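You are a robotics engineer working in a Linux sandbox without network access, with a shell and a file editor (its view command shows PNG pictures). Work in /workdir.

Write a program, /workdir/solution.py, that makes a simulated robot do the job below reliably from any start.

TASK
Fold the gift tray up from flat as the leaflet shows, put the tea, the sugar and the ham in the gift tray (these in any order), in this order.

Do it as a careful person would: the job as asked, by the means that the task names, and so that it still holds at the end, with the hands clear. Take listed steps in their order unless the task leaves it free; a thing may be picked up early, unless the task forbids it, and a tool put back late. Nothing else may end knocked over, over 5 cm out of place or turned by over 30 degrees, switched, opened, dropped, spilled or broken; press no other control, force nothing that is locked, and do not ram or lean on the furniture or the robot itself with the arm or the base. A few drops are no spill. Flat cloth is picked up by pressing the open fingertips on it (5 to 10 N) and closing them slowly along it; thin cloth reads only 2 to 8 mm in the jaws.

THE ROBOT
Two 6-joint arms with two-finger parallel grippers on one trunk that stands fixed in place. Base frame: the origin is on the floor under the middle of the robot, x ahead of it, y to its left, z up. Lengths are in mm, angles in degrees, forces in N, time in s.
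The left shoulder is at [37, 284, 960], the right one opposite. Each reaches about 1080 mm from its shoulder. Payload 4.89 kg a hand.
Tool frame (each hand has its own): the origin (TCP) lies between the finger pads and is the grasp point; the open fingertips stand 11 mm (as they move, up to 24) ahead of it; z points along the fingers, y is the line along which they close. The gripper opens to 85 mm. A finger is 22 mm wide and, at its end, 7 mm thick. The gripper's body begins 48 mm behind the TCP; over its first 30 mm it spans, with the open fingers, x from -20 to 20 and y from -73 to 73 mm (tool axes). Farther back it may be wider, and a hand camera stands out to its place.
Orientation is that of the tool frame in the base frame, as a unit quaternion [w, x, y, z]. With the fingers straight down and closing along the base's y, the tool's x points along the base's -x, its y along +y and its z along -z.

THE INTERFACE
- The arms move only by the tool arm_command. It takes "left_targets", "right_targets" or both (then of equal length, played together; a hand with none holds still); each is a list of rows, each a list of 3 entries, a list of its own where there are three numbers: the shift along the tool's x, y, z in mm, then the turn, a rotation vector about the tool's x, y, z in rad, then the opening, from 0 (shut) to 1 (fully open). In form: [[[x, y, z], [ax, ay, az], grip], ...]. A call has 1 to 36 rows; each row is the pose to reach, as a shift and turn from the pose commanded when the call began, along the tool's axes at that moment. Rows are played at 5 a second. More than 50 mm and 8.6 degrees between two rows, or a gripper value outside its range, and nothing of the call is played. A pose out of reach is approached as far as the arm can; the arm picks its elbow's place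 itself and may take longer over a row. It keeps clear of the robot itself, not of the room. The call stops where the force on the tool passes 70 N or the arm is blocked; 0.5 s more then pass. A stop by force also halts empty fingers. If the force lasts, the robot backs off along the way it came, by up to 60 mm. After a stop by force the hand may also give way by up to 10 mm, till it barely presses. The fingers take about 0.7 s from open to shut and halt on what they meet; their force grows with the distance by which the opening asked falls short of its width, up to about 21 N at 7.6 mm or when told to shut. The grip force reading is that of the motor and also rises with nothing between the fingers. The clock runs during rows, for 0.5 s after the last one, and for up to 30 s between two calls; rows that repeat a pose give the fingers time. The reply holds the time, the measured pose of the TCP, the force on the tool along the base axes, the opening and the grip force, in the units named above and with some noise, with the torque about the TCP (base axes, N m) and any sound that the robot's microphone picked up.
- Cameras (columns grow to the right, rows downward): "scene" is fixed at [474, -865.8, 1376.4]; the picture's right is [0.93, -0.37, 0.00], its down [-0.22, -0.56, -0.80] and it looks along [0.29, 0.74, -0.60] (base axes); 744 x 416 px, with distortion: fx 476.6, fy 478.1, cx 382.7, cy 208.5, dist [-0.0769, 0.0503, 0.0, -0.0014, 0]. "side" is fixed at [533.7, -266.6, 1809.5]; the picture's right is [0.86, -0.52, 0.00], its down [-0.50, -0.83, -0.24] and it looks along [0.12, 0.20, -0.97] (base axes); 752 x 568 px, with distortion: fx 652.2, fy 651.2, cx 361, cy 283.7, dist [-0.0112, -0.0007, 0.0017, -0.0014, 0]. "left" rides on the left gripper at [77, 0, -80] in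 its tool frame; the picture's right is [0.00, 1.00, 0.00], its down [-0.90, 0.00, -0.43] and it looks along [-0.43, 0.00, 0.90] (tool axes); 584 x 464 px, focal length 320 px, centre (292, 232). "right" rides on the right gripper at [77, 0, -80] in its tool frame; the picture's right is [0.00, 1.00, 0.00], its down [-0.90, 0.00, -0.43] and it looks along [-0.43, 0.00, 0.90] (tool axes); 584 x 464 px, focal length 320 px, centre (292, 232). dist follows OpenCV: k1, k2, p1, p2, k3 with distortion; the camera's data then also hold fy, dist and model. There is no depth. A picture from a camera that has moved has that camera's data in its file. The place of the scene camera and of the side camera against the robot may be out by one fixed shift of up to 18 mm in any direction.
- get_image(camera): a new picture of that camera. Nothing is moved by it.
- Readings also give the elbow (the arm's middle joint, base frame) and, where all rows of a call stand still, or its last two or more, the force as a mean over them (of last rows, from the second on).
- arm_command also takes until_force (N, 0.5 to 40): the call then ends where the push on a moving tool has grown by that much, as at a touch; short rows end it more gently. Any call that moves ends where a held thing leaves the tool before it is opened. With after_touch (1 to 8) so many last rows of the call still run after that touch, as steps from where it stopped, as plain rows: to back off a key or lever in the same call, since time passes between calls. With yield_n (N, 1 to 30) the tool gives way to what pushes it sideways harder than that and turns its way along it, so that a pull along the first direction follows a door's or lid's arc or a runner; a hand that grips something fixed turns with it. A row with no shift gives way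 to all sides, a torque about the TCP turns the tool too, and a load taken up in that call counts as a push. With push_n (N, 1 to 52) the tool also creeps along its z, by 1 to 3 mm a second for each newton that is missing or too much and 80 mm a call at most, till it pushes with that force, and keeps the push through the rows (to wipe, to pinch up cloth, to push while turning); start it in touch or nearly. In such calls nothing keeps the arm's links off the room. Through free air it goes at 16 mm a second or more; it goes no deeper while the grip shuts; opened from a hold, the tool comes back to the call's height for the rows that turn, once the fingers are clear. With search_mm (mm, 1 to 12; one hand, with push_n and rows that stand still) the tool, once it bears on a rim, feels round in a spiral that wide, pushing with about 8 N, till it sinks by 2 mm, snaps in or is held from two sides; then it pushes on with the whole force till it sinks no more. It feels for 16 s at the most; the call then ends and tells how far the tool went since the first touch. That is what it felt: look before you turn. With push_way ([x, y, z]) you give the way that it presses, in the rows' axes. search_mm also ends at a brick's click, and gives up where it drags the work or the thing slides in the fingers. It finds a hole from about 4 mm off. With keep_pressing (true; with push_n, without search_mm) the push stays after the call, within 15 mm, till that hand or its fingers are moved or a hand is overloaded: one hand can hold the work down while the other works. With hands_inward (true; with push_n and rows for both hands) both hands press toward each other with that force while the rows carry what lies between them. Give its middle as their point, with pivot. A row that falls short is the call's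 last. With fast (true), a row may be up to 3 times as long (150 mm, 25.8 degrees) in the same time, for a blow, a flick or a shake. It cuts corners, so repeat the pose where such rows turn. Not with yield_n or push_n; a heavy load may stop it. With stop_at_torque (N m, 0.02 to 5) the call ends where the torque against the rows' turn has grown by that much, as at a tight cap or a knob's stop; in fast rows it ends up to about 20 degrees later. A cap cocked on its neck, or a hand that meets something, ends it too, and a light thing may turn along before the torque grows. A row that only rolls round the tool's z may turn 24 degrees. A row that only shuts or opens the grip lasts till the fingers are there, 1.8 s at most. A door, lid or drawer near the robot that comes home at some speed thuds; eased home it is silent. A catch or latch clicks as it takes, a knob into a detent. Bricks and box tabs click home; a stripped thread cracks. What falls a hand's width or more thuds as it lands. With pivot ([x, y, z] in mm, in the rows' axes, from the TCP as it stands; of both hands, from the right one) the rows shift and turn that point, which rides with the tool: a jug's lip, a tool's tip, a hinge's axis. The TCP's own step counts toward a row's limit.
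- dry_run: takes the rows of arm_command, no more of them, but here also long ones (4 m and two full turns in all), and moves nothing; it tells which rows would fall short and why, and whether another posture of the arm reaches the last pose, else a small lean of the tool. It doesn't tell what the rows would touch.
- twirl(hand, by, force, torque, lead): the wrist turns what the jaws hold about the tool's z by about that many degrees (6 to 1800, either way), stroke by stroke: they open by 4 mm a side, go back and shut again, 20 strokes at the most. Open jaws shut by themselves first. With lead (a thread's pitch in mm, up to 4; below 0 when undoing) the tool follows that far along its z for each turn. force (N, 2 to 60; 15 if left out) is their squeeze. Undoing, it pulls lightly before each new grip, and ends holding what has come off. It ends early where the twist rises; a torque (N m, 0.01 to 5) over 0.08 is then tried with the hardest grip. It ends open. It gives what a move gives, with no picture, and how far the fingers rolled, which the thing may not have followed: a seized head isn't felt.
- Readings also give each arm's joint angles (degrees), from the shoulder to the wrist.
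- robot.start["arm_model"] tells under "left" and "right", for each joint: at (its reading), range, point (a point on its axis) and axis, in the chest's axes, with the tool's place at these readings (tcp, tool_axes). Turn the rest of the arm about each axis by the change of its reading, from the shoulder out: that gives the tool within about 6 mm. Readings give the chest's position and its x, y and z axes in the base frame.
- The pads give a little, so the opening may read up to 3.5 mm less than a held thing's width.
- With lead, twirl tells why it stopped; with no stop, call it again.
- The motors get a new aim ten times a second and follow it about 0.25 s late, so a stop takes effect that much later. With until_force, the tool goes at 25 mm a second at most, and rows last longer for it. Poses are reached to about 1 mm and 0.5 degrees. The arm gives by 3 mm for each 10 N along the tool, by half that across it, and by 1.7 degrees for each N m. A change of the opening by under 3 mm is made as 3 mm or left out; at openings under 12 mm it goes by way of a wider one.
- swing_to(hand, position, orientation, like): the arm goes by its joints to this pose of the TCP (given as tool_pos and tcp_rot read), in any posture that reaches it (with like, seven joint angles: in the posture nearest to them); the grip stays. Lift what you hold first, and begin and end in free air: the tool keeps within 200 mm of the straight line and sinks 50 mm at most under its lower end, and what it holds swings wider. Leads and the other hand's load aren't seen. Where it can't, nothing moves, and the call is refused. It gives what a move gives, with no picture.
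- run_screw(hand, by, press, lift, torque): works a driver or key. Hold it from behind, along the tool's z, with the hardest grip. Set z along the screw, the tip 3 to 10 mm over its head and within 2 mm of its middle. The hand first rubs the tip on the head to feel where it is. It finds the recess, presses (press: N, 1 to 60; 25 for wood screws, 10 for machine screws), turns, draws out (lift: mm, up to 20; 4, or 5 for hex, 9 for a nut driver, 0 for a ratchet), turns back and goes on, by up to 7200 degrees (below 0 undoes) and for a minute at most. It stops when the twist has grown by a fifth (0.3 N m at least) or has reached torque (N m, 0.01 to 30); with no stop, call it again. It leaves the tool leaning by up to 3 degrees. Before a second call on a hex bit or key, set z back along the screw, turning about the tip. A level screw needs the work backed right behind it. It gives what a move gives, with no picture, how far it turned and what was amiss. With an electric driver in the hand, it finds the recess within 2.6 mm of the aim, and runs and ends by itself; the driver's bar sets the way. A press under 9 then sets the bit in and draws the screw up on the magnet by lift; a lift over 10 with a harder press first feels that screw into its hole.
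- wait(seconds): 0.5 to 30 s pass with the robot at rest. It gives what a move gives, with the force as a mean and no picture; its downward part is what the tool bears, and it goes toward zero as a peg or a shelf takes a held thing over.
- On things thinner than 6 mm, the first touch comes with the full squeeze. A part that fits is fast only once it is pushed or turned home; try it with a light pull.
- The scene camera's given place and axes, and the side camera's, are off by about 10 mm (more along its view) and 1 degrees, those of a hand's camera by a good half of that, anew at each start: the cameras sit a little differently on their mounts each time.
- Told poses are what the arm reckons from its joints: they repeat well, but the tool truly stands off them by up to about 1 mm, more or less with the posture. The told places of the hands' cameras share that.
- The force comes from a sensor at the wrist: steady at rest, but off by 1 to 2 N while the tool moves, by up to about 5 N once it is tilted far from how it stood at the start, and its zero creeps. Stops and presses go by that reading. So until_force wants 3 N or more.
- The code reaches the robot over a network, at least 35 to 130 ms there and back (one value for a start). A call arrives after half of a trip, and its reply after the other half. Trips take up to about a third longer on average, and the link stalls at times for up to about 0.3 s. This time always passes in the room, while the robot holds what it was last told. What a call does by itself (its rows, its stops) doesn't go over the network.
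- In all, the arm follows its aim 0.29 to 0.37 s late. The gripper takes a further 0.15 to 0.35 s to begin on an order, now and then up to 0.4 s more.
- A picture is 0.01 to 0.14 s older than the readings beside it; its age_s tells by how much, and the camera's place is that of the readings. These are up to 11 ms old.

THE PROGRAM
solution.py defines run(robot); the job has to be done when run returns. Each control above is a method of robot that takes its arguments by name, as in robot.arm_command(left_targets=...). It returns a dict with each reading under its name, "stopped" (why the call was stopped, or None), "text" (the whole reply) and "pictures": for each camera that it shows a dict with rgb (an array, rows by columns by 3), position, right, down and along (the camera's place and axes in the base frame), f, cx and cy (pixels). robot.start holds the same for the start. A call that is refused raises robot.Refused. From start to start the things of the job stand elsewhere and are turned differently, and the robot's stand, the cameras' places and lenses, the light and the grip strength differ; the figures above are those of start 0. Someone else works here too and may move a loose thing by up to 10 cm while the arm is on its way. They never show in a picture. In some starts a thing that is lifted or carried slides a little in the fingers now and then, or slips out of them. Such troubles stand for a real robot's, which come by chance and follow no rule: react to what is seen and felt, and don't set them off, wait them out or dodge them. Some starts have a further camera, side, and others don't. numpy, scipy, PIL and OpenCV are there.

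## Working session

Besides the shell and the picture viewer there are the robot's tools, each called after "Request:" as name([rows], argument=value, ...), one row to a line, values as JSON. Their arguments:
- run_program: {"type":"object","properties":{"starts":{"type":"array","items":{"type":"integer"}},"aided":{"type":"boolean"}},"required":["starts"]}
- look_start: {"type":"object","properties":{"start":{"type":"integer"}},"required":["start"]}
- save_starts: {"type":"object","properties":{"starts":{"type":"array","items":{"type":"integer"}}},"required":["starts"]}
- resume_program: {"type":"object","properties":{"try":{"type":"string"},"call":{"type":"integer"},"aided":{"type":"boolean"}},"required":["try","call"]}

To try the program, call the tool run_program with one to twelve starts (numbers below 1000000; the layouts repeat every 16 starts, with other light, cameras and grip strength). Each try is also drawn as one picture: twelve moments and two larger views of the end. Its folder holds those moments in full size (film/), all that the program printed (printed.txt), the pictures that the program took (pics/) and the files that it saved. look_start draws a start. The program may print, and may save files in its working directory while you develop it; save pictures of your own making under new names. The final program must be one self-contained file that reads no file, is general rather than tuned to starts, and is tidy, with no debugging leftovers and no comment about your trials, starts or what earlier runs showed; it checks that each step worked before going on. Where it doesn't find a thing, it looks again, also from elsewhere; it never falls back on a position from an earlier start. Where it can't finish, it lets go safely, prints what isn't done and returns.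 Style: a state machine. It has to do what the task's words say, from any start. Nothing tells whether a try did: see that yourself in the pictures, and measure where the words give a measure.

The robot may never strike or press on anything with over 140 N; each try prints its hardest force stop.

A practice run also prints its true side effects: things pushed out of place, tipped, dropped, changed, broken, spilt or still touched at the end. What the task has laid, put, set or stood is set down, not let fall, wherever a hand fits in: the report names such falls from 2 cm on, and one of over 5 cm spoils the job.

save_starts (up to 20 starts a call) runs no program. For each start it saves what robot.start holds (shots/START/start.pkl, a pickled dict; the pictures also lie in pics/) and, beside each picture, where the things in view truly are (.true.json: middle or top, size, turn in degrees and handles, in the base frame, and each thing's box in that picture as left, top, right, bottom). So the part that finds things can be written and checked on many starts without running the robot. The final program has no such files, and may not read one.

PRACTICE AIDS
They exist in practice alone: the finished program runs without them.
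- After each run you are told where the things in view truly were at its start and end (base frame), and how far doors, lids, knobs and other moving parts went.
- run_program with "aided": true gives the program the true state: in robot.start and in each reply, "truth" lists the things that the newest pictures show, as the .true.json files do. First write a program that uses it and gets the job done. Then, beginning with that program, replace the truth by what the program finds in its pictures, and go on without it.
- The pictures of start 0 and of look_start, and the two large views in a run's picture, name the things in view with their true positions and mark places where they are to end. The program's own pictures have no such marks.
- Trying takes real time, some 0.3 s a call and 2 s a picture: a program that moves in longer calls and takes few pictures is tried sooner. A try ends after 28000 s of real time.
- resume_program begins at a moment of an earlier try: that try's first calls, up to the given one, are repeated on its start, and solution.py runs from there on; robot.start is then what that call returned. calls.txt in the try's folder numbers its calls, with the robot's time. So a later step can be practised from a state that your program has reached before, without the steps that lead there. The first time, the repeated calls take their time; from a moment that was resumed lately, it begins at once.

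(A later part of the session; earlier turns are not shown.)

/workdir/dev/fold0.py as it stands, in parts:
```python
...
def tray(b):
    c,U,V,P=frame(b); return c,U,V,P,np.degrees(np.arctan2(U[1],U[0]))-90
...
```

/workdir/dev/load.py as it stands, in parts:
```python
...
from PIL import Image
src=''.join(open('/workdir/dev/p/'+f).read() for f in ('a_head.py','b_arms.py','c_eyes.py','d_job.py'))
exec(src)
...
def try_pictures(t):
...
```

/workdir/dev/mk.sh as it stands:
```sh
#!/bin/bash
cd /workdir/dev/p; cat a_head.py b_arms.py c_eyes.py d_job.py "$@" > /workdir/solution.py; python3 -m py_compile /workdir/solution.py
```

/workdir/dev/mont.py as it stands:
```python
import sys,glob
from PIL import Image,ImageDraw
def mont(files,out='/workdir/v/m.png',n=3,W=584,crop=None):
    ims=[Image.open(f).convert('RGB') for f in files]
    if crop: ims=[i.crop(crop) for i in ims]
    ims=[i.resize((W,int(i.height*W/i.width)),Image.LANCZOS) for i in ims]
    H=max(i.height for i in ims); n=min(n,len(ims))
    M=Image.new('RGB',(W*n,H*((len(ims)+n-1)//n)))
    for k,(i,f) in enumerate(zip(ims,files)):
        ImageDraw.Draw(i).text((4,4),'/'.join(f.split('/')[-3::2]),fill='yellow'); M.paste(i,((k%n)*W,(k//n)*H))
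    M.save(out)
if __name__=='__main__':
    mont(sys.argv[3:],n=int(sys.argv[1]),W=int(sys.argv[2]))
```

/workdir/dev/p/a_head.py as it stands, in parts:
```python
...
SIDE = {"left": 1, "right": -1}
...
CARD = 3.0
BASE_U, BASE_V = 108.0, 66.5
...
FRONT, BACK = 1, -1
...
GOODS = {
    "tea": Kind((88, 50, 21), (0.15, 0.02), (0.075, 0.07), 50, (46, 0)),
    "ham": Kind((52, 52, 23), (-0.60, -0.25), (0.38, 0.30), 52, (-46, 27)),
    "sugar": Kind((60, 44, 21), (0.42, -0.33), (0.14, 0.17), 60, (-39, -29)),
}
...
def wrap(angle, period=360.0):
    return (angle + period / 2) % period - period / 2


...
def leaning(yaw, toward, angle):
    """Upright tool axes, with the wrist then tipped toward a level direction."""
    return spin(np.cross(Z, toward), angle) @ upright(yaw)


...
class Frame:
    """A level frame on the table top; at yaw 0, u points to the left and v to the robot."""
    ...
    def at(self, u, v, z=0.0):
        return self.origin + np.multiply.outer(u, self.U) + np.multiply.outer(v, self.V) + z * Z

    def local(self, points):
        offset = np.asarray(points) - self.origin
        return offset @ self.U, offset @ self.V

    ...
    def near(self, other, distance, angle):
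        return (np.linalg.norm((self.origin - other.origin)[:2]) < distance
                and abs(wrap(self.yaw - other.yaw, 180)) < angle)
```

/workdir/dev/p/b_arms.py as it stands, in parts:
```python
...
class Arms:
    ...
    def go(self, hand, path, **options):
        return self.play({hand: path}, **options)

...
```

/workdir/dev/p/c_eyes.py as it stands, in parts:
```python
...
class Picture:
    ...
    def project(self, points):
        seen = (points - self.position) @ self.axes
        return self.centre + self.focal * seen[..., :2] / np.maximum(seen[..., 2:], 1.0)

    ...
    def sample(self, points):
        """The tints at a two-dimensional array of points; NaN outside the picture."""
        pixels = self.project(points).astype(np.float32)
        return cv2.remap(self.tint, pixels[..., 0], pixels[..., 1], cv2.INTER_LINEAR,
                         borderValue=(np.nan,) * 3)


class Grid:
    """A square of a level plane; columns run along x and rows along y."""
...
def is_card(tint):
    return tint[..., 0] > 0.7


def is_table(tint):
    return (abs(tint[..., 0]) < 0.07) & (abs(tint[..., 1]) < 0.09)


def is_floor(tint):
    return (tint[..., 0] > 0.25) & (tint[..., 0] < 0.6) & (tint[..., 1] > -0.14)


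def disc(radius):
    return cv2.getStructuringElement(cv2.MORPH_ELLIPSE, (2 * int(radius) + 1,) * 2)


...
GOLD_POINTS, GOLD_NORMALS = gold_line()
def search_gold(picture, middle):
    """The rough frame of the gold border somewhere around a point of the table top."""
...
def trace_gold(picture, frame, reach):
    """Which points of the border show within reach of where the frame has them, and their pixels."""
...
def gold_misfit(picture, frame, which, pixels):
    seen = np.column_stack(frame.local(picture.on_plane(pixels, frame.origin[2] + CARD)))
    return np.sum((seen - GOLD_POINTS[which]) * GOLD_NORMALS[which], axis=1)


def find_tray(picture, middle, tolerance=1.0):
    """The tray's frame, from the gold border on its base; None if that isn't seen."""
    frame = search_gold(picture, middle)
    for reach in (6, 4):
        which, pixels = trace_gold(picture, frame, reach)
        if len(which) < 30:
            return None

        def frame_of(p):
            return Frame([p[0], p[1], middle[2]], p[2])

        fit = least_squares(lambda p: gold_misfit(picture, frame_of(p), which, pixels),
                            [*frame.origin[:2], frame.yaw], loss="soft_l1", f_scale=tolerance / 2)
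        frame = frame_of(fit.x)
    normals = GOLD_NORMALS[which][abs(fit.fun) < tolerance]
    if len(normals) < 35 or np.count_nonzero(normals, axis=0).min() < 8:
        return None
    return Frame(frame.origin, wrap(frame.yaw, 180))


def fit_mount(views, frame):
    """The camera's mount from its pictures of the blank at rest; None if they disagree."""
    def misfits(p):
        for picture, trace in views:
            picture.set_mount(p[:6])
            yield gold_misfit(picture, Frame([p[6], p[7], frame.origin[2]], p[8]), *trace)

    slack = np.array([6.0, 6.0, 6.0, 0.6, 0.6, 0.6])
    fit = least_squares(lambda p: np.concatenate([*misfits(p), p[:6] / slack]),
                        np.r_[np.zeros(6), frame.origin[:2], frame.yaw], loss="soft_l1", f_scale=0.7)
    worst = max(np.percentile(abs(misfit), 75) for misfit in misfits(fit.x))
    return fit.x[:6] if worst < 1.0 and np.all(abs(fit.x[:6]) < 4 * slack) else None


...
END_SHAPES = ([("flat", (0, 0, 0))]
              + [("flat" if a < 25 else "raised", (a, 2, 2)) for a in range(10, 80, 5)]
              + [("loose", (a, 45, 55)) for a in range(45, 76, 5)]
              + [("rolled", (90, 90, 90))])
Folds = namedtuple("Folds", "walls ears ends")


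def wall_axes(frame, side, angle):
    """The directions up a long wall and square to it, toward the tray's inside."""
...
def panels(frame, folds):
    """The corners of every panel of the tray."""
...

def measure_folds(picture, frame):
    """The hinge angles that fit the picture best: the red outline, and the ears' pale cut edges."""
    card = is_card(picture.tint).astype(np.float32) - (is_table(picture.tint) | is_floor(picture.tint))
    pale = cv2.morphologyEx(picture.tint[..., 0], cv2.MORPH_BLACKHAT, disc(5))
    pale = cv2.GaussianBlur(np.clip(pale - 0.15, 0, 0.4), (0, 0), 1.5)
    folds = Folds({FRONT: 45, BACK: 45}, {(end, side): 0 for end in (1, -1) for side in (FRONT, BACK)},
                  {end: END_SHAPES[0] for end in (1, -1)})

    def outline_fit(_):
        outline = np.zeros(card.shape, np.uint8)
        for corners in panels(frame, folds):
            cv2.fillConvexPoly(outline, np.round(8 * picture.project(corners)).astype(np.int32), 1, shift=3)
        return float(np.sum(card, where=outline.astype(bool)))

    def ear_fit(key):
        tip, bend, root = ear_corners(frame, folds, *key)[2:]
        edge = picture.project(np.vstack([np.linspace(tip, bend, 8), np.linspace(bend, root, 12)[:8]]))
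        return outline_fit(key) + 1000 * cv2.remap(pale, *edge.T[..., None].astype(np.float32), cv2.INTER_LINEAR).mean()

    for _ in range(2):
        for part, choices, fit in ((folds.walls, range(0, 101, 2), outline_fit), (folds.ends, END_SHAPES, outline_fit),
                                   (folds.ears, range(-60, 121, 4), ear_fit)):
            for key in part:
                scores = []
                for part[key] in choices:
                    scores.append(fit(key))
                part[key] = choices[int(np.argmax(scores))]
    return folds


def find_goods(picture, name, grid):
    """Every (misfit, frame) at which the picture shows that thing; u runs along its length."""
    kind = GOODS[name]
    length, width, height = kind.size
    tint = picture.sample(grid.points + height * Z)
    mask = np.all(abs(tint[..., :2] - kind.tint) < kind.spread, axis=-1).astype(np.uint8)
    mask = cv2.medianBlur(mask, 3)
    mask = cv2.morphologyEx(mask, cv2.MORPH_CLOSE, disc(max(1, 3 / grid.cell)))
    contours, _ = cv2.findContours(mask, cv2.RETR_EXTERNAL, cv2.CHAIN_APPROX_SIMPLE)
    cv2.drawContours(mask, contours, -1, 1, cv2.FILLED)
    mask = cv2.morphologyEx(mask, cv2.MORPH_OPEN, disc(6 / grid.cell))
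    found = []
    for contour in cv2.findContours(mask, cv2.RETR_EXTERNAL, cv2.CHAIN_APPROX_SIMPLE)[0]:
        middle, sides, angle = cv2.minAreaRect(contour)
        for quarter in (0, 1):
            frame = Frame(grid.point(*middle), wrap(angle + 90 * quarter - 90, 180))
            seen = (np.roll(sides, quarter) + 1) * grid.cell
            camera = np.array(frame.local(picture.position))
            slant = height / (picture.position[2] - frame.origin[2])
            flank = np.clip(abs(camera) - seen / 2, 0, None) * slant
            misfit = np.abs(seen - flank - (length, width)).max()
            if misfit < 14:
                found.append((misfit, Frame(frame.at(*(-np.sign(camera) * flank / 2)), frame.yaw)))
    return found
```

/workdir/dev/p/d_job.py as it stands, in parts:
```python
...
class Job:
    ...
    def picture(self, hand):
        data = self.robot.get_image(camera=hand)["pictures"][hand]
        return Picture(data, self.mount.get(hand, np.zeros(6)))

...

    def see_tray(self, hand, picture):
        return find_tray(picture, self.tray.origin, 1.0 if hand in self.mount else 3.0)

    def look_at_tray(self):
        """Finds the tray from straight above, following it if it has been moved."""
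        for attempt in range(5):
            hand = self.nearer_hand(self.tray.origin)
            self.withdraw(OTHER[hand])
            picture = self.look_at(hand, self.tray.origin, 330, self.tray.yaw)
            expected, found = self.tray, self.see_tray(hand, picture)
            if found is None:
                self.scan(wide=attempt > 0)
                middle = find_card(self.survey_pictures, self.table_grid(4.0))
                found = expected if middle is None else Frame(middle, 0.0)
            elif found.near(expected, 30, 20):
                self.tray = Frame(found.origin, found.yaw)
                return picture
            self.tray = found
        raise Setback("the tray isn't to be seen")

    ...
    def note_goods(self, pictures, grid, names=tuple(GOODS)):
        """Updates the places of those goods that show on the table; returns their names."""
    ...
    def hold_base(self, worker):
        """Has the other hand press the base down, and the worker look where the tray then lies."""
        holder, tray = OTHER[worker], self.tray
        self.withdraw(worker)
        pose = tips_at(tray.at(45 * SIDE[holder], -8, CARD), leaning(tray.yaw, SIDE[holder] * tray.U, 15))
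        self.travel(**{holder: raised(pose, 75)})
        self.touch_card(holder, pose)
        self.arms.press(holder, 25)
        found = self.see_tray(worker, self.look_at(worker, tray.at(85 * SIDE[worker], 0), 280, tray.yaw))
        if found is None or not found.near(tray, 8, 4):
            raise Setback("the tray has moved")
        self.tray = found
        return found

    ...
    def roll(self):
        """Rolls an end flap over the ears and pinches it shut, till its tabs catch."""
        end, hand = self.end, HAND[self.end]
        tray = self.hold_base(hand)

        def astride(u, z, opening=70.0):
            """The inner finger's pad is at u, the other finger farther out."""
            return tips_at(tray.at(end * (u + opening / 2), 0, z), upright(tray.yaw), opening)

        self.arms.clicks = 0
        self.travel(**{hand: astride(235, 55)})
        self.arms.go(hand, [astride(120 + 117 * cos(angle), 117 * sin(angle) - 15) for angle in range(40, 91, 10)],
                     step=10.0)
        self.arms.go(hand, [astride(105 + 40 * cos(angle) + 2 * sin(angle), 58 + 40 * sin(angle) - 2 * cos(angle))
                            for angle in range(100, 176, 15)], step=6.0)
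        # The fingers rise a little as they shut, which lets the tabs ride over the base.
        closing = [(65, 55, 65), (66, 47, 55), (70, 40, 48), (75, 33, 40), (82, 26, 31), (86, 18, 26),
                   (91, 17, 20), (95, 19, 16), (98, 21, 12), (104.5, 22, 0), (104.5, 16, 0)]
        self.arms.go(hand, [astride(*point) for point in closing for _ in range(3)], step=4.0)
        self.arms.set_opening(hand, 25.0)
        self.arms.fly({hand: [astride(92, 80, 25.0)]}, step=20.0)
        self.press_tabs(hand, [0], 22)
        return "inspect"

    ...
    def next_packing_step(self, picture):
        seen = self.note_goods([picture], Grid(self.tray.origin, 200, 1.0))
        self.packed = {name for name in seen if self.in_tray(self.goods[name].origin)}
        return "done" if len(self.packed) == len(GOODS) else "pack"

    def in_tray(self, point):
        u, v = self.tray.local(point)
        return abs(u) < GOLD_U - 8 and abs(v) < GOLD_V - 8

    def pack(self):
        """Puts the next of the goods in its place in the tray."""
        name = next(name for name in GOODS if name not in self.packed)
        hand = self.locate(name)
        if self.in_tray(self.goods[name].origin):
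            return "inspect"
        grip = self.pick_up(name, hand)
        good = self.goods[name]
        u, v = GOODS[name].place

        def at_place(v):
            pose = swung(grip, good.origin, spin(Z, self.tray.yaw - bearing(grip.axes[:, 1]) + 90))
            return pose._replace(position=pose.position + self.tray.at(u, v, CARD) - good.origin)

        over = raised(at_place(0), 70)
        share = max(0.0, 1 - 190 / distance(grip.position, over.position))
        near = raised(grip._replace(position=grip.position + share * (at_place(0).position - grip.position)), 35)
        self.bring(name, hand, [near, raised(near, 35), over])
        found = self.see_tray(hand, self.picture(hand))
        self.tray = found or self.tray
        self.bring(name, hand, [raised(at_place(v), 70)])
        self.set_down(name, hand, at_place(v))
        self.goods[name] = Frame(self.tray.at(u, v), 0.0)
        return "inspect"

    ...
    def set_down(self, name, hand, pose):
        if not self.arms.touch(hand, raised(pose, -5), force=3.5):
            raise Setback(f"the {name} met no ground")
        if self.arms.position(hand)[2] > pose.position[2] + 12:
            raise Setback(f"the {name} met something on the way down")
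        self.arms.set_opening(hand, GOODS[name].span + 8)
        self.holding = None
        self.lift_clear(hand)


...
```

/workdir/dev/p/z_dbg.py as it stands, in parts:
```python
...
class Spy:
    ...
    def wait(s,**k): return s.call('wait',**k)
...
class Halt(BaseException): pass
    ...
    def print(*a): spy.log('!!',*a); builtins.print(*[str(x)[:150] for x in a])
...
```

View /workdir/runs/027_start7/film.png

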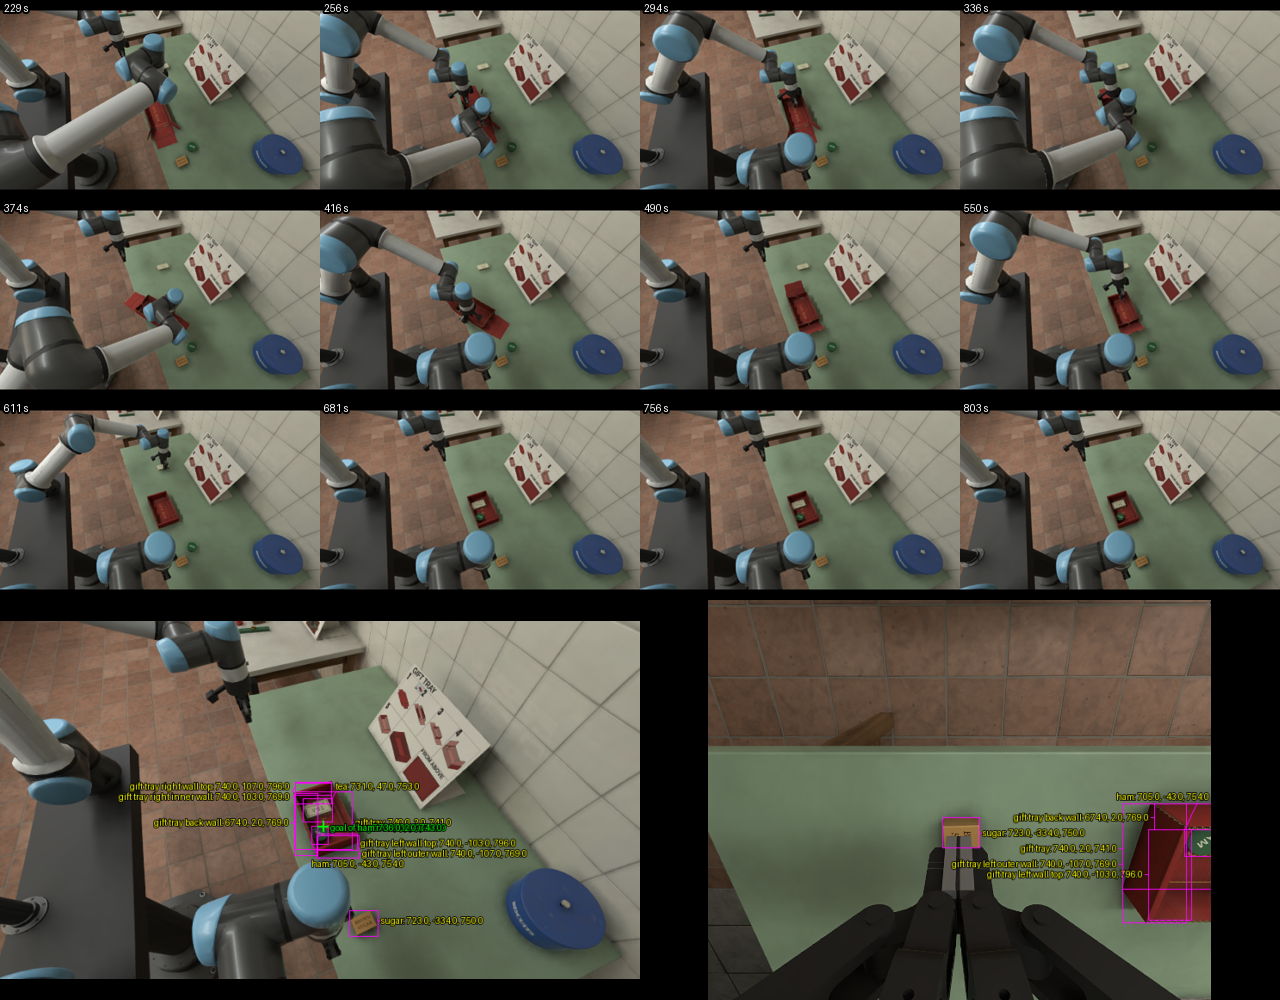

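```bash
cd /workdir; awk '$1>=139 && $1<=141 || $1>=262 && $1<=310' runs/027_start7/log.txt | grep -E "^    " | grep -v truth | sed 's/stopped in row.*the c\?/STOP/; s/ w [0-9]* [0-9]* |l.*| / /' | cut -c1-200; python3 - <<'E'
import sys; sys.path.insert(0,'/workdir/dev')
from load import *
from mont import mont
P,h=try_pictures('027_start7')
fs=[f for n,c,p,t,f in P if 267<n<307]; print([n for n,c,p,t,f in P if 267<n<307])
mont(fs,n=3,W=520)
E
```

```text
    139 t290 l5 [704.6  49.7 840.5] F[ 0.2  0.6 -0.3] w0.0  695 -1 741 88.0 
    140 t294 l21 [704.1  49.5 766.4] F[0.1 0.4 0.9] w0.0 until_force=4.0 STOP 695 -2 741 88.0 
    141 t296 l4 [704.2  49.4 765.2] F[-6.8  2.5 24.9] w0.0 push_n=25  695 -2 741 88.0 
    262 t591 l6 [751.   53.9 884.2] F[ 0.5  0.3 -0.2] w0.0  740 1 742 90.0 
    263 t592 l1 [750.8  48.  899.5] F[ 0.6  0.4 -0.4] w0.0  740 1 742 90.0 
    264 t595 l9 [604.5 338.8 953.1] F[ 0.5 -0.2 -0.2] w0.0  740 1 742 90.0 
    265 t596 r3 [ 741.7 -102.8  898. ] F[-0.4  0.2 -0.8] w0.0  740 1 742 90.0 
    266 t598 r4 [758.9  -0.5 989.7] F[-0.7 -0.2 -0.5] w0.0  740 1 742 90.0 
    267 picture right
    268 t601 r10 [ 606.9 -339.2  953. ] F[-0.3  0.3  0.1] w0.0  740 1 742 90.0 
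    269 t602 r1 [ 605.8 -339.3  952.8] F[-0.2  0.2 -0.6] w0.0  740 1 742 90.0 
    270 t604 l8 [920.  369.1 908.7] F[ 0.2 -0.3 -0.1] w0.0  740 1 742 90.0 
    271 picture left
    272 t606 l4 [889.7 367.9 805.7] F[ 0.4 -0.5 -0.1] w74.0  740 1 742 90.0 
    273 picture left
    274 t607 l1 [889.6 367.  795. ] F[ 0.3 -0.6  0.1] w74.0  740 1 742 90.0 
    275 t609 l8 [889.2 367.4 765.3] F[ 0.4 -0.2 -0.2] w74.0 until_force=4  740 1 742 90.0 
    276 t611 l2 [889.1 367.4 765.4] F[ 0.6 -0.4  0. ] w50.4  740 1 742 90.0 
    277 t612 l2 [889.4 367.4 799.8] F[ 0.3 -0.4 -1.5] w50.4  740 1 742 90.0 
    278 t616 l17 [741.2  46.8 839.2] F[ 0.3 -0.3 -1. ] w50.4  740 1 742 90.0 
    279 picture left
    280 t618 l1 [732.1  46.9 838.9] F[ 0.2 -0.3 -1.2] w50.4  740 1 742 90.0 
    281 t622 l20 [732.2  46.9 768.4] F[0.1 0.  0.4] w50.4 until_force=3.5 STOP 740 1 741 90.0 
    282 t624 l2 [730.9  47.2 768.4] F[ 0.3 -0.5  0.4] w58.4  740 5 741 90.0 
    283 t626 l6 [731.1  47.4 893.7] F[ 0.4 -0.5 -0.2] w58.4  740 5 741 90.0 
    284 t628 l3 [747.5   1.6 989.7] F[ 0.  -0.5 -0.3] w0.0  740 5 741 90.0 
    285 t629 l1 [749.2   0.7 989.6] F[ 0.3 -0.1 -0.2] w0.0  740 5 741 90.0 
    286 picture left
    287 t632 l10 [603.1 345.8 953.3] F[ 0.4 -0.1 -0.1] w0.0  740 5 741 90.0 
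    288 t633 l1 [605.3 345.9 953.2] F[ 0.1 -0.5  0. ] w0.0  740 5 741 90.0 
    289 t635 r7 [ 843.2 -284.5  908.5] F[-0.1 -0.2  0. ] w0.0  740 5 741 90.0 
    290 picture right
    291 t637 r4 [ 810.6 -284.1  805.1] F[ 0.  -0.2  0. ] w76.0  740 5 741 90.0 
    292 picture right
    293 t638 r1 [ 809.8 -283.7  794.3] F[-0.6  0.1  0.5] w76.0  740 5 741 90.0 
    294 t640 r8 [ 809.7 -284.   765.2] F[-0.5  0.1  0.3] w76.0 until_force=4  740 5 741 90.0 
    295 t642 r2 [ 809.7 -284.   765.2] F[-0.4 -0.3  0.3] w52.0  740 5 741 90.0 
    296 t643 r2 [ 809.8 -284.2  799.4] F[-0.4  0.  -1.3] w52.0  740 5 741 90.0 
    297 t646 r13 [739.4 -40.9 836.2] F[-0.3 -0.4 -0.7] w52.0  740 5 741 90.0 
    298 picture right
    299 t648 r2 [704.8 -41.4 836.7] F[ 0.  -0.1 -0.9] w52.0  740 5 741 90.0 
    300 t652 r20 [705.2 -41.1 770.7] F[-0.2 -0.2 -0.6] w52.0 until_force=3.5 STOPw 90 90 |l e 90 90 o 90 92 87 |r e 90 90 o 90 95 84 | 740 4 741 90.0 
    301 t654 r2 [705.2 -41.1 770.7] F[-0.2  0.   0.1] w60.8  740 2 741 90.0 
    302 t655 r5 [704.9 -41.7 893. ] F[-0.3  0.1 -0.6] w60.8  740 2 741 90.0 
    303 t658 r8 [ 605.7 -335.   953. ] F[-0.4  0.  -0.2] w0.0  740 2 741 90.0 
    304 t661 l10 [751.3   6.3 987.5] F[-0.1 -0.1 -0.3] w0.0  740 2 741 90.0 
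    305 t663 l1 [749.7   4.8 988.6] F[0.2 0.1 0. ] w0.0  740 2 741 90.0 
    306 picture left
    307 t666 l10 [605.8 343.2 952.9] F[ 0.2 -0.3  0. ] w0.0  740 2 741 90.0 
    308 t670 r9 [736.9 -41.  910.5] F[-0.6 -0.4 -0.3] w0.0  740 2 741 90.0 
    309 t671 r1 [737.  -40.  909.5] F[-0.5 -0.3 -0.1] w0.0  740 2 741 90.0 
    310 picture right
[271, 273, 279, 286, 290, 292, 298, 306]
```

View /workdir/v/m.png

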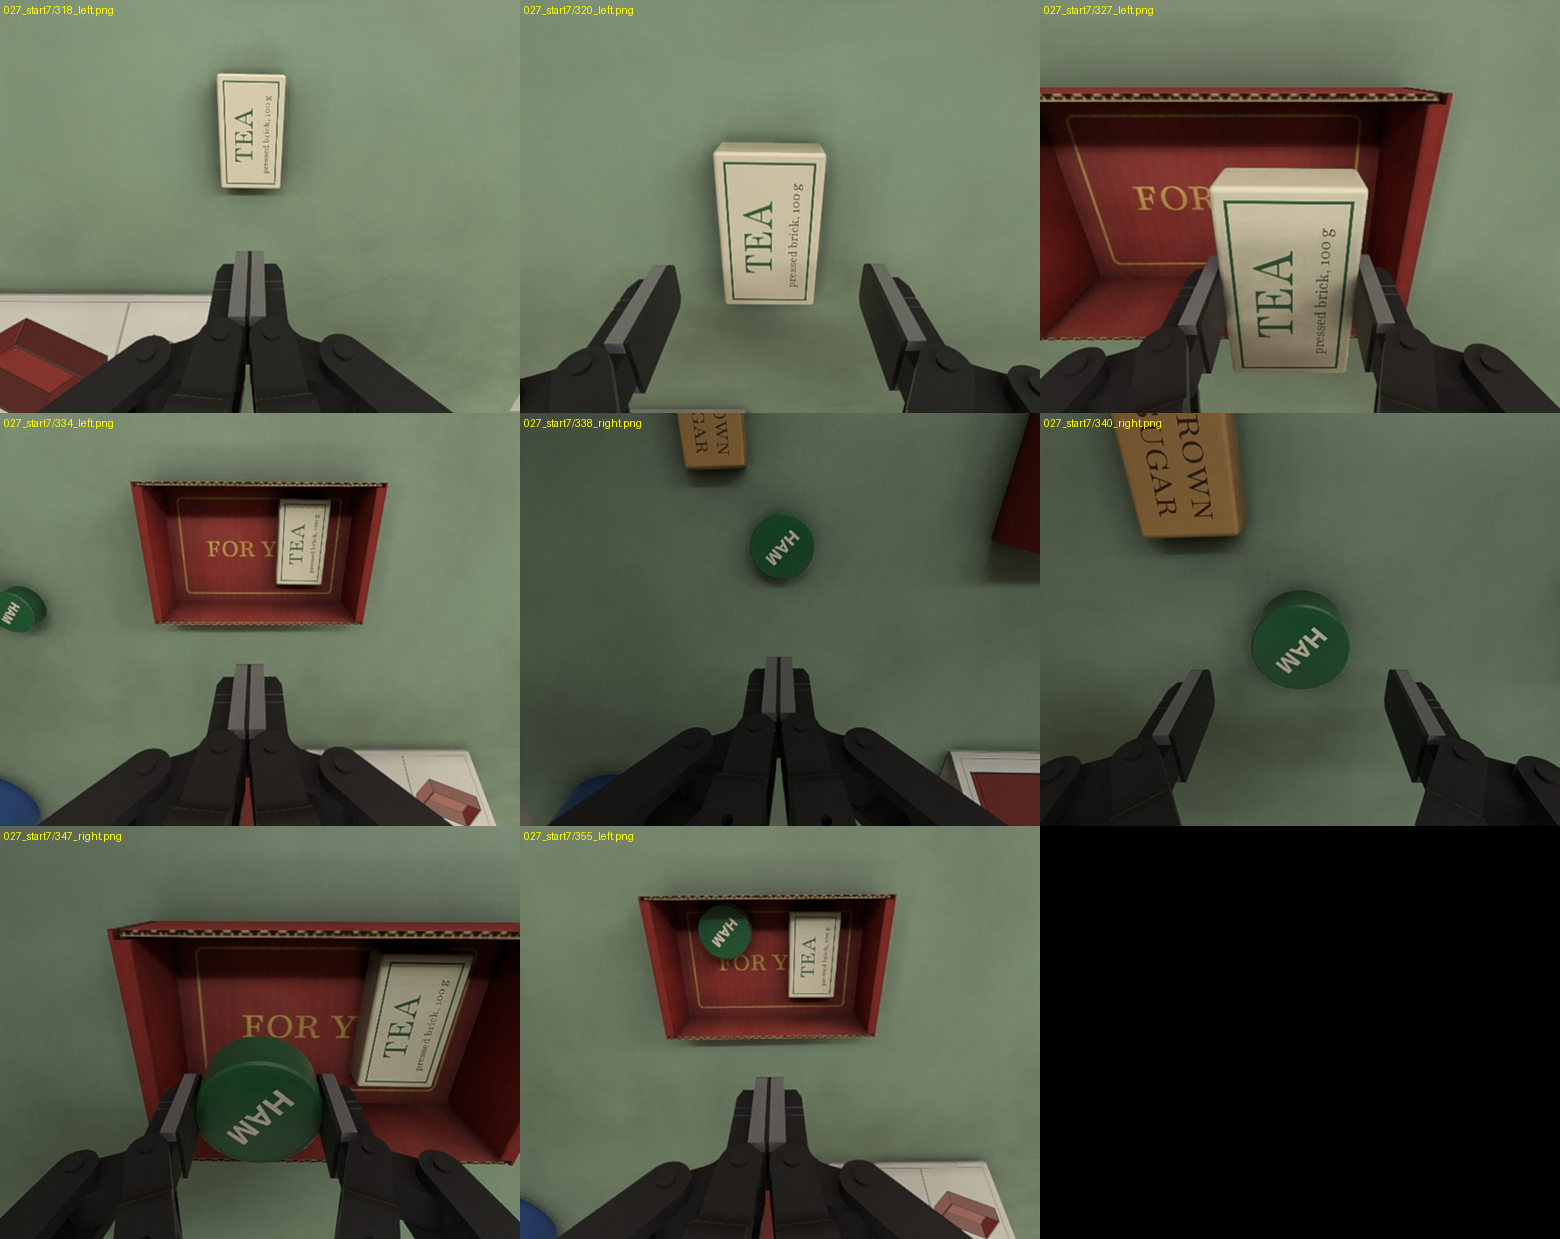

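```bash
cd /workdir; python3 - <<'E'
import sys; sys.path.insert(0,'/workdir/dev')
from load import *
P,h=try_pictures('027_start7')
ims=[]
for n,c,p,t,f in P:
    if n in (279,298,306):
        mid=np.array([740,2,h])
        g=search_gold(p,mid); fr=find_tray(p,mid)
        print(n,g.origin,g.yaw,fr and (fr.origin,fr.yaw),t['gift tray']['centre'])
        im=np.array(Image.open(f).convert('RGB'))
        for frame,col in ((Frame(mid,0),(0,255,255)),(fr,(255,0,255))):
            for q in p.project(frame.at(*GOLD_POINTS.T,CARD)): cv2.circle(im,tuple(int(v) for v in q),1,col,-1)
        ims.append(im)
Image.fromarray(np.hstack(ims)).save('/workdir/v/m.png')
E
```

```text
279 [730.    2.  739.5] 0 (array([731.5,   1.4, 739.5]), np.float64(-0.2562340042755267)) [740.0, 1.0, 742.0]
298 [732.    6.  739.5] 0 (array([732.9,   5.7, 739.5]), np.float64(-0.2967807629310357)) [740.0, 5.0, 741.0]
306 [740.    4.  739.5] 0 (array([740. ,   3.3, 739.5]), np.float64(0.26024354751648104)) [740.0, 2.0, 741.0]
```

View /workdir/v/m.png

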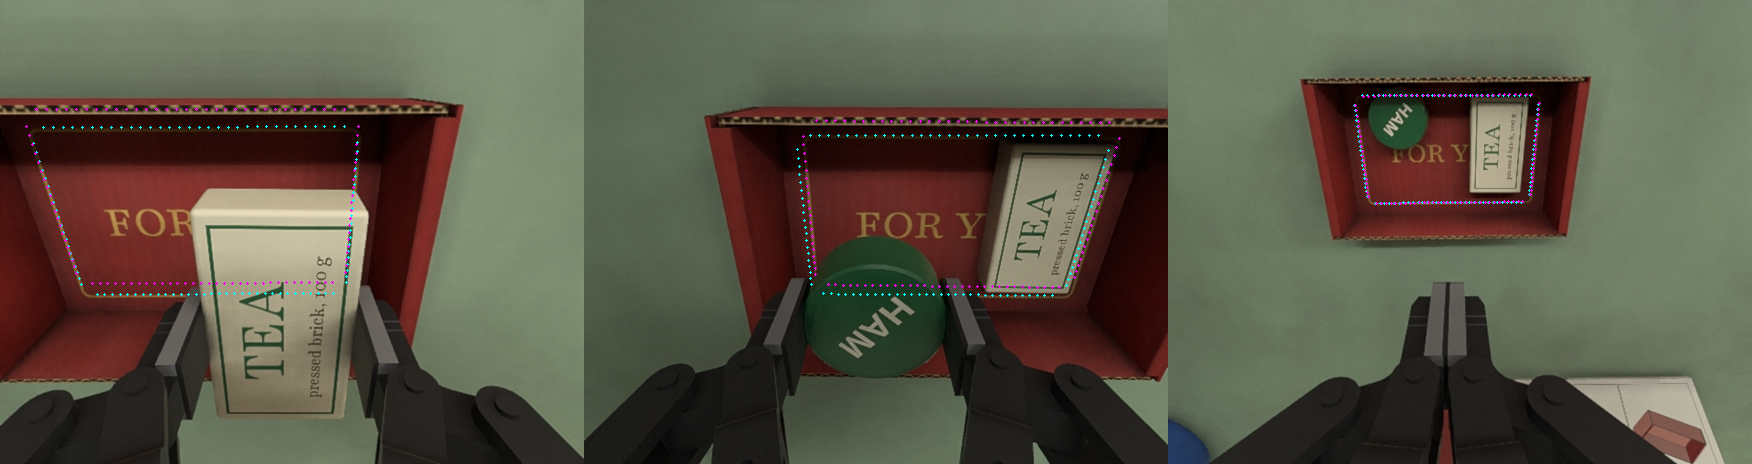

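```bash
cd /workdir/dev/p; python3 - <<'E'
s=open('c_eyes.py').read()
a=s.index("def measure_folds(picture, frame):"); b=s.index("    def ear_fit(key):")
s=s[:a]+'''def outline(picture, frame, folds):
    """The pixels that the tray would cover."""
    mask = np.zeros(picture.tint.shape[:2], np.uint8)
    for corners in panels(frame, folds):
        cv2.fillConvexPoly(mask, np.round(8 * picture.project(corners)).astype(np.int32), 1, shift=3)
    return mask.astype(bool)


def card_evidence(picture):
    """One where the picture shows card, minus one where it shows table or floor, else zero."""
    return is_card(picture.tint).astype(np.float32) - (is_table(picture.tint) | is_floor(picture.tint))


def follow_folded_tray(picture, frame):
    """The folded tray's frame, from its outline near the given one; None if that doesn't fit."""
    card = card_evidence(picture)

    def fit(candidate):
        return np.sum(card, where=outline(picture, candidate, FOLDED))

    for step in (32, 16, 8, 4, 2, 1, 0.5):
        while True:
            moves = [Frame(frame.at(step * u, step * v), frame.yaw + step * turn / 2)
                     for u, v, turn in np.vstack([np.zeros(3), np.eye(3), -np.eye(3)])]
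            frame = max(moves, key=fit)
            if frame is moves[0]:
                break
    covered = card[outline(picture, frame, FOLDED)]
    if covered.size < 10000 or np.mean(covered > 0) < 0.25 or np.mean(covered < 0) > 0.1:
        return None
    return Frame(frame.origin, wrap(frame.yaw, 180))


def measure_folds(picture, frame):
    """The hinge angles that fit the picture best: the red outline, and the ears' pale cut edges."""
    card = card_evidence(picture)
    pale = cv2.morphologyEx(picture.tint[..., 0], cv2.MORPH_BLACKHAT, disc(5))
    pale = cv2.GaussianBlur(np.clip(pale - 0.15, 0, 0.4), (0, 0), 1.5)
    folds = Folds({FRONT: 45, BACK: 45}, dict.fromkeys(FOLDED.ears, 0), dict.fromkeys(FOLDED.ends, END_SHAPES[0]))

    def outline_fit(_):
        return np.sum(card, where=outline(picture, frame, folds))

'''+s[b:]
s=s.replace('''Folds = namedtuple("Folds", "walls ears ends")
''','''Folds = namedtuple("Folds", "walls ears ends")
FOLDED = Folds({FRONT: 90, BACK: 90}, {(end, side): 90 for end in (1, -1) for side in (FRONT, BACK)},
               {1: END_SHAPES[-1], -1: END_SHAPES[-1]})
''')
a=s.index("def find_goods("); b=s.index("    found = []\n    for contour in")
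s=s[:a]+'''def goods_mask(picture, name, grid):
    """Where on the grid the top of that thing shows, with its print filled in."""
    kind = GOODS[name]
    tint = picture.sample(grid.points + kind.size[2] * Z)
    mask = np.all(abs(tint[..., :2] - kind.tint) < kind.spread, axis=-1).astype(np.uint8)
    mask = cv2.medianBlur(mask, 3)
    mask = cv2.morphologyEx(mask, cv2.MORPH_CLOSE, disc(max(1, 3 / grid.cell)))
    contours, _ = cv2.findContours(mask, cv2.RETR_EXTERNAL, cv2.CHAIN_APPROX_SIMPLE)
    cv2.drawContours(mask, contours, -1, 1, cv2.FILLED)
    return cv2.morphologyEx(mask, cv2.MORPH_OPEN, disc(6 / grid.cell))


def shows_in_tray(picture, name, frame):
    grid = Grid(frame.origin + CARD * Z, 130, 1.0)
    u, v = frame.local(grid.points)
    area = np.sum(goods_mask(picture, name, grid), where=(abs(u) < BASE_U - 8) & (abs(v) < BASE_V - 2))
    return area > 0.3 * np.prod(GOODS[name].size[:2])


def find_goods(picture, name, grid):
    """Every (misfit, frame) at which the picture shows that thing; u runs along its length."""
    length, width, height = GOODS[name].size
    mask = goods_mask(picture, name, grid)
'''+s[b:]
open('c_eyes.py','w').write(s)

s=open('a_head.py').read()
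s=s.replace("50, (46, 0))","50, (38, 0))").replace("52, (-46, 27))","52, (-36, 28))").replace("60, (-39, -29))","60, (-33, -30))")
open('a_head.py','w').write(s)

s=open('d_job.py').read()
s=s.replace('''    def see_tray(self, hand, picture):
''','''    def see_tray(self, hand, picture):
        if len(self.locked) == 2:
            return follow_folded_tray(picture, self.tray)
''')
s=s.replace('''            elif found.near(expected, 30, 20):
                self.tray = Frame(found.origin, found.yaw)
''','''            elif found.near(expected, 18, 12):
                self.tray = found
''')
s=s.replace("tray.at(45 * SIDE[holder], -8, CARD), leaning(tray.yaw, SIDE[holder] * tray.U, 15))","tray.at(52 * SIDE[holder], -8, CARD), leaning(tray.yaw, SIDE[holder] * tray.U, 9))")
s=s.replace('''        # The fingers rise a little as they shut, which lets the tabs ride over the base.
        closing = [(65, 55, 65), (66, 47, 55), (70, 40, 48), (75, 33, 40), (82, 26, 31), (86, 18, 26),
                   (91, 17, 20), (95, 19, 16), (98, 21, 12), (104.5, 22, 0), (104.5, 16, 0)]
''','''        # A well creased wall top is what later pushes the tabs into the slots.
        creasing = [(65, 55, 65), (66, 47, 55), (70, 40, 48), (75, 33, 40)]
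        self.arms.go(hand, [astride(*point) for point in creasing for _ in range(3)], step=4.0)
        self.arms.wait(6)
        # The fingers rise a little as they shut, which lets the tabs ride over the base.
        closing = [(82, 26, 31), (86, 18, 26), (91, 17, 20), (95, 19, 16), (98, 21, 12), (104.5, 22, 0), (104.5, 16, 0)]
''')
s=s.replace('''        seen = self.note_goods([picture], Grid(self.tray.origin, 200, 1.0))
        self.packed = {name for name in seen if self.in_tray(self.goods[name].origin)}
''','''        self.packed |= {name for name in GOODS if shows_in_tray(picture, name, self.tray)}
''')
s=s.replace('''        if self.in_tray(self.goods[name].origin):
            return "inspect"
''','''        if self.in_tray(self.goods[name].origin):
            self.packed.add(name)
            return "inspect"
''')
s=s.replace("GOODS[name].span + 8)","GOODS[name].span + 7)")
open('d_job.py','w').write(s)
E
cd /workdir; python3 - <<'E'
import sys,time; sys.path.insert(0,'/workdir/dev')
from load import *
P,h=try_pictures('027_start7')
for n,c,p,t,f in P:
    if n in (267,279,286,298,306,310,318):
        out=[]
        for d,yaw in (((0,0),0),((60,-70),20),((-80,50),-25)):
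            fr=follow_folded_tray(p,Frame([740+d[0],2+d[1],h],yaw)); out.append(fr and (fr.origin[:2],round(fr.yaw,1)))
        fr=follow_folded_tray(p,Frame([740,2,h],0))
        cov=card_evidence(p)[outline(p,fr,FOLDED)]
        print(n,out,t['gift tray']['centre'],[k for k in GOODS if shows_in_tray(p,k,fr)],cov.size,np.mean(cov>0).round(2),np.mean(cov<0).round(3))
E
```

```text
267 [(array([742.5,   1. ]), np.float64(-0.8)), (array([742.9,   1.2]), np.float64(-0.2)), (array([742.8,   2. ]), np.float64(-0.2))] [740.0, 1.0, 742.0] [] 38811 0.92 0.015
279 [(array([740. ,   4.5]), np.float64(-0.2)), (array([740.3,   4.6]), np.float64(0.0)), (array([739.9,   4.5]), np.float64(-0.2))] [740.0, 1.0, 742.0] ['tea'] 120476 0.61 0.04
286 [(array([743.,   5.]), np.float64(0.0)), (array([743.4,   6.1]), np.float64(0.0)), (array([742.9,   5.5]), np.float64(0.2))] [740.0, 5.0, 741.0] ['tea'] 40012 0.78 0.032
298 [(array([739.5,   3.5]), np.float64(-0.2)), (array([739.9,   3.6]), np.float64(0.0)), (array([739.9,   3.6]), np.float64(0.0))] [740.0, 5.0, 741.0] ['tea', 'ham'] 115580 0.56 0.072
306 [(array([743. ,   2.5]), np.float64(0.2)), (array([743.2,   2.3]), np.float64(0.2)), (array([742.9,   3.5]), np.float64(0.2))] [740.0, 2.0, 741.0] ['tea', 'ham'] 40299 0.71 0.037
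310 [(array([740.,   2.]), np.float64(0.0)), (array([739.5,   4. ]), np.float64(-0.2)), (array([739.9,   3.1]), np.float64(0.0))] [740.0, 2.0, 741.0] ['tea', 'ham'] 63355 0.7 0.053
318 [(array([739.5,   4.5]), np.float64(0.0)), (array([739.5,   4. ]), np.float64(0.0)), (array([739.9,   4.6]), np.float64(0.0))] [740.0, 2.0, 741.0] ['tea', 'ham'] 64035 0.7 0.052
```

```bash
cd /workdir/dev/p; python3 - <<'E'
s=open('c_eyes.py').read()
a=s.index("def find_tray("); b=s.index("def fit_mount(")
s=s[:a]+'''def fit_gold(picture, frame, reaches, tolerance=1.0):
    """A rough frame made exact by the gold border; None if too little of that is seen."""
    height = frame.origin[2]

    def frame_of(p):
        return Frame([p[0], p[1], height], wrap(p[2], 180))

    for reach in reaches:
        which, pixels = trace_gold(picture, frame, reach)
        if len(which) < 30:
            return None
        fit = least_squares(lambda p: gold_misfit(picture, Frame([p[0], p[1], height], p[2]), which, pixels),
                            [*frame.origin[:2], frame.yaw], loss="soft_l1", f_scale=tolerance / 2)
        frame = frame_of(fit.x)
    normals = GOLD_NORMALS[which][abs(fit.fun) < tolerance]
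    return frame if len(normals) >= 35 and np.count_nonzero(normals, axis=0).min() >= 8 else None


def find_tray(picture, middle, tolerance=1.0):
    """The tray's frame, from the gold border on its base; None if that isn't seen."""
    return fit_gold(picture, search_gold(picture, middle), (6, 4), tolerance)


'''+s[b:]
s=s.replace('''    def frame_of(p):
        return Frame([p[0], p[1], height], wrap(p[2], 180))

    for reach in reaches:''','''    for reach in reaches:''').replace('''    height = frame.origin[2]

    for reach in reaches:''','''    height = frame.origin[2]
    for reach in reaches:''').replace("        frame = frame_of(fit.x)\n","        frame = Frame([*fit.x[:2], height], wrap(fit.x[2], 180))\n")
s=s.replace('''    if covered.size < 10000 or np.mean(covered > 0) < 0.25 or np.mean(covered < 0) > 0.1:
        return None
    return Frame(frame.origin, wrap(frame.yaw, 180))''','''    if covered.size < 10000 or np.mean(covered > 0) < 0.25 or np.mean(covered < 0) > 0.2:
        return None
    return fit_gold(picture, frame, (4,)) or Frame(frame.origin, wrap(frame.yaw, 180))''')
open('c_eyes.py','w').write(s)
E
cd /workdir; python3 - <<'E'
import sys,time; sys.path.insert(0,'/workdir/dev')
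from load import *
P,h=try_pictures('027_start7')
for n,c,p,t,f in P:
    if n in (267,279,286,298,306,310,318):
        out=[]
        for d,yaw in (((0,0),0),((60,-70),20),((-80,50),-25)):
            fr=follow_folded_tray(p,Frame([740+d[0],2+d[1],h],yaw)); out.append(fr and (fr.origin[:2],float(round(fr.yaw,1))))
        print(n,out,t['gift tray']['centre'])
E
dev/mk.sh z_dbg.py
```

```text
267 [(array([740.7,   1.3]), -0.4), (array([740.7,   1.3]), -0.4), (array([740.7,   1.3]), -0.4)] [740.0, 1.0, 742.0]
279 [(array([741.2,   1.3]), -0.2), (array([741.2,   1.4]), -0.2), (array([741.2,   1.4]), -0.2)] [740.0, 1.0, 742.0]
286 [(array([740. ,   6.4]), 0.2), (array([740. ,   6.4]), 0.1), (array([740. ,   6.4]), 0.2)] [740.0, 5.0, 741.0]
298 [(array([740.9,   5.7]), -0.3), (array([741. ,   5.7]), -0.4), (array([741. ,   5.7]), -0.4)] [740.0, 5.0, 741.0]
306 [(array([740. ,   3.3]), 0.2), (array([740. ,   3.3]), 0.3), (array([740. ,   3.3]), 0.2)] [740.0, 2.0, 741.0]
310 [(array([740.2,   2.9]), 0.1), (array([740.2,   2.9]), 0.0), (array([740.2,   2.9]), 0.1)] [740.0, 2.0, 741.0]
318 [(array([740.4,   2.8]), 0.1), (array([740.4,   2.8]), 0.0), (array([740.4,   2.8]), 0.1)] [740.0, 2.0, 741.0]
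```

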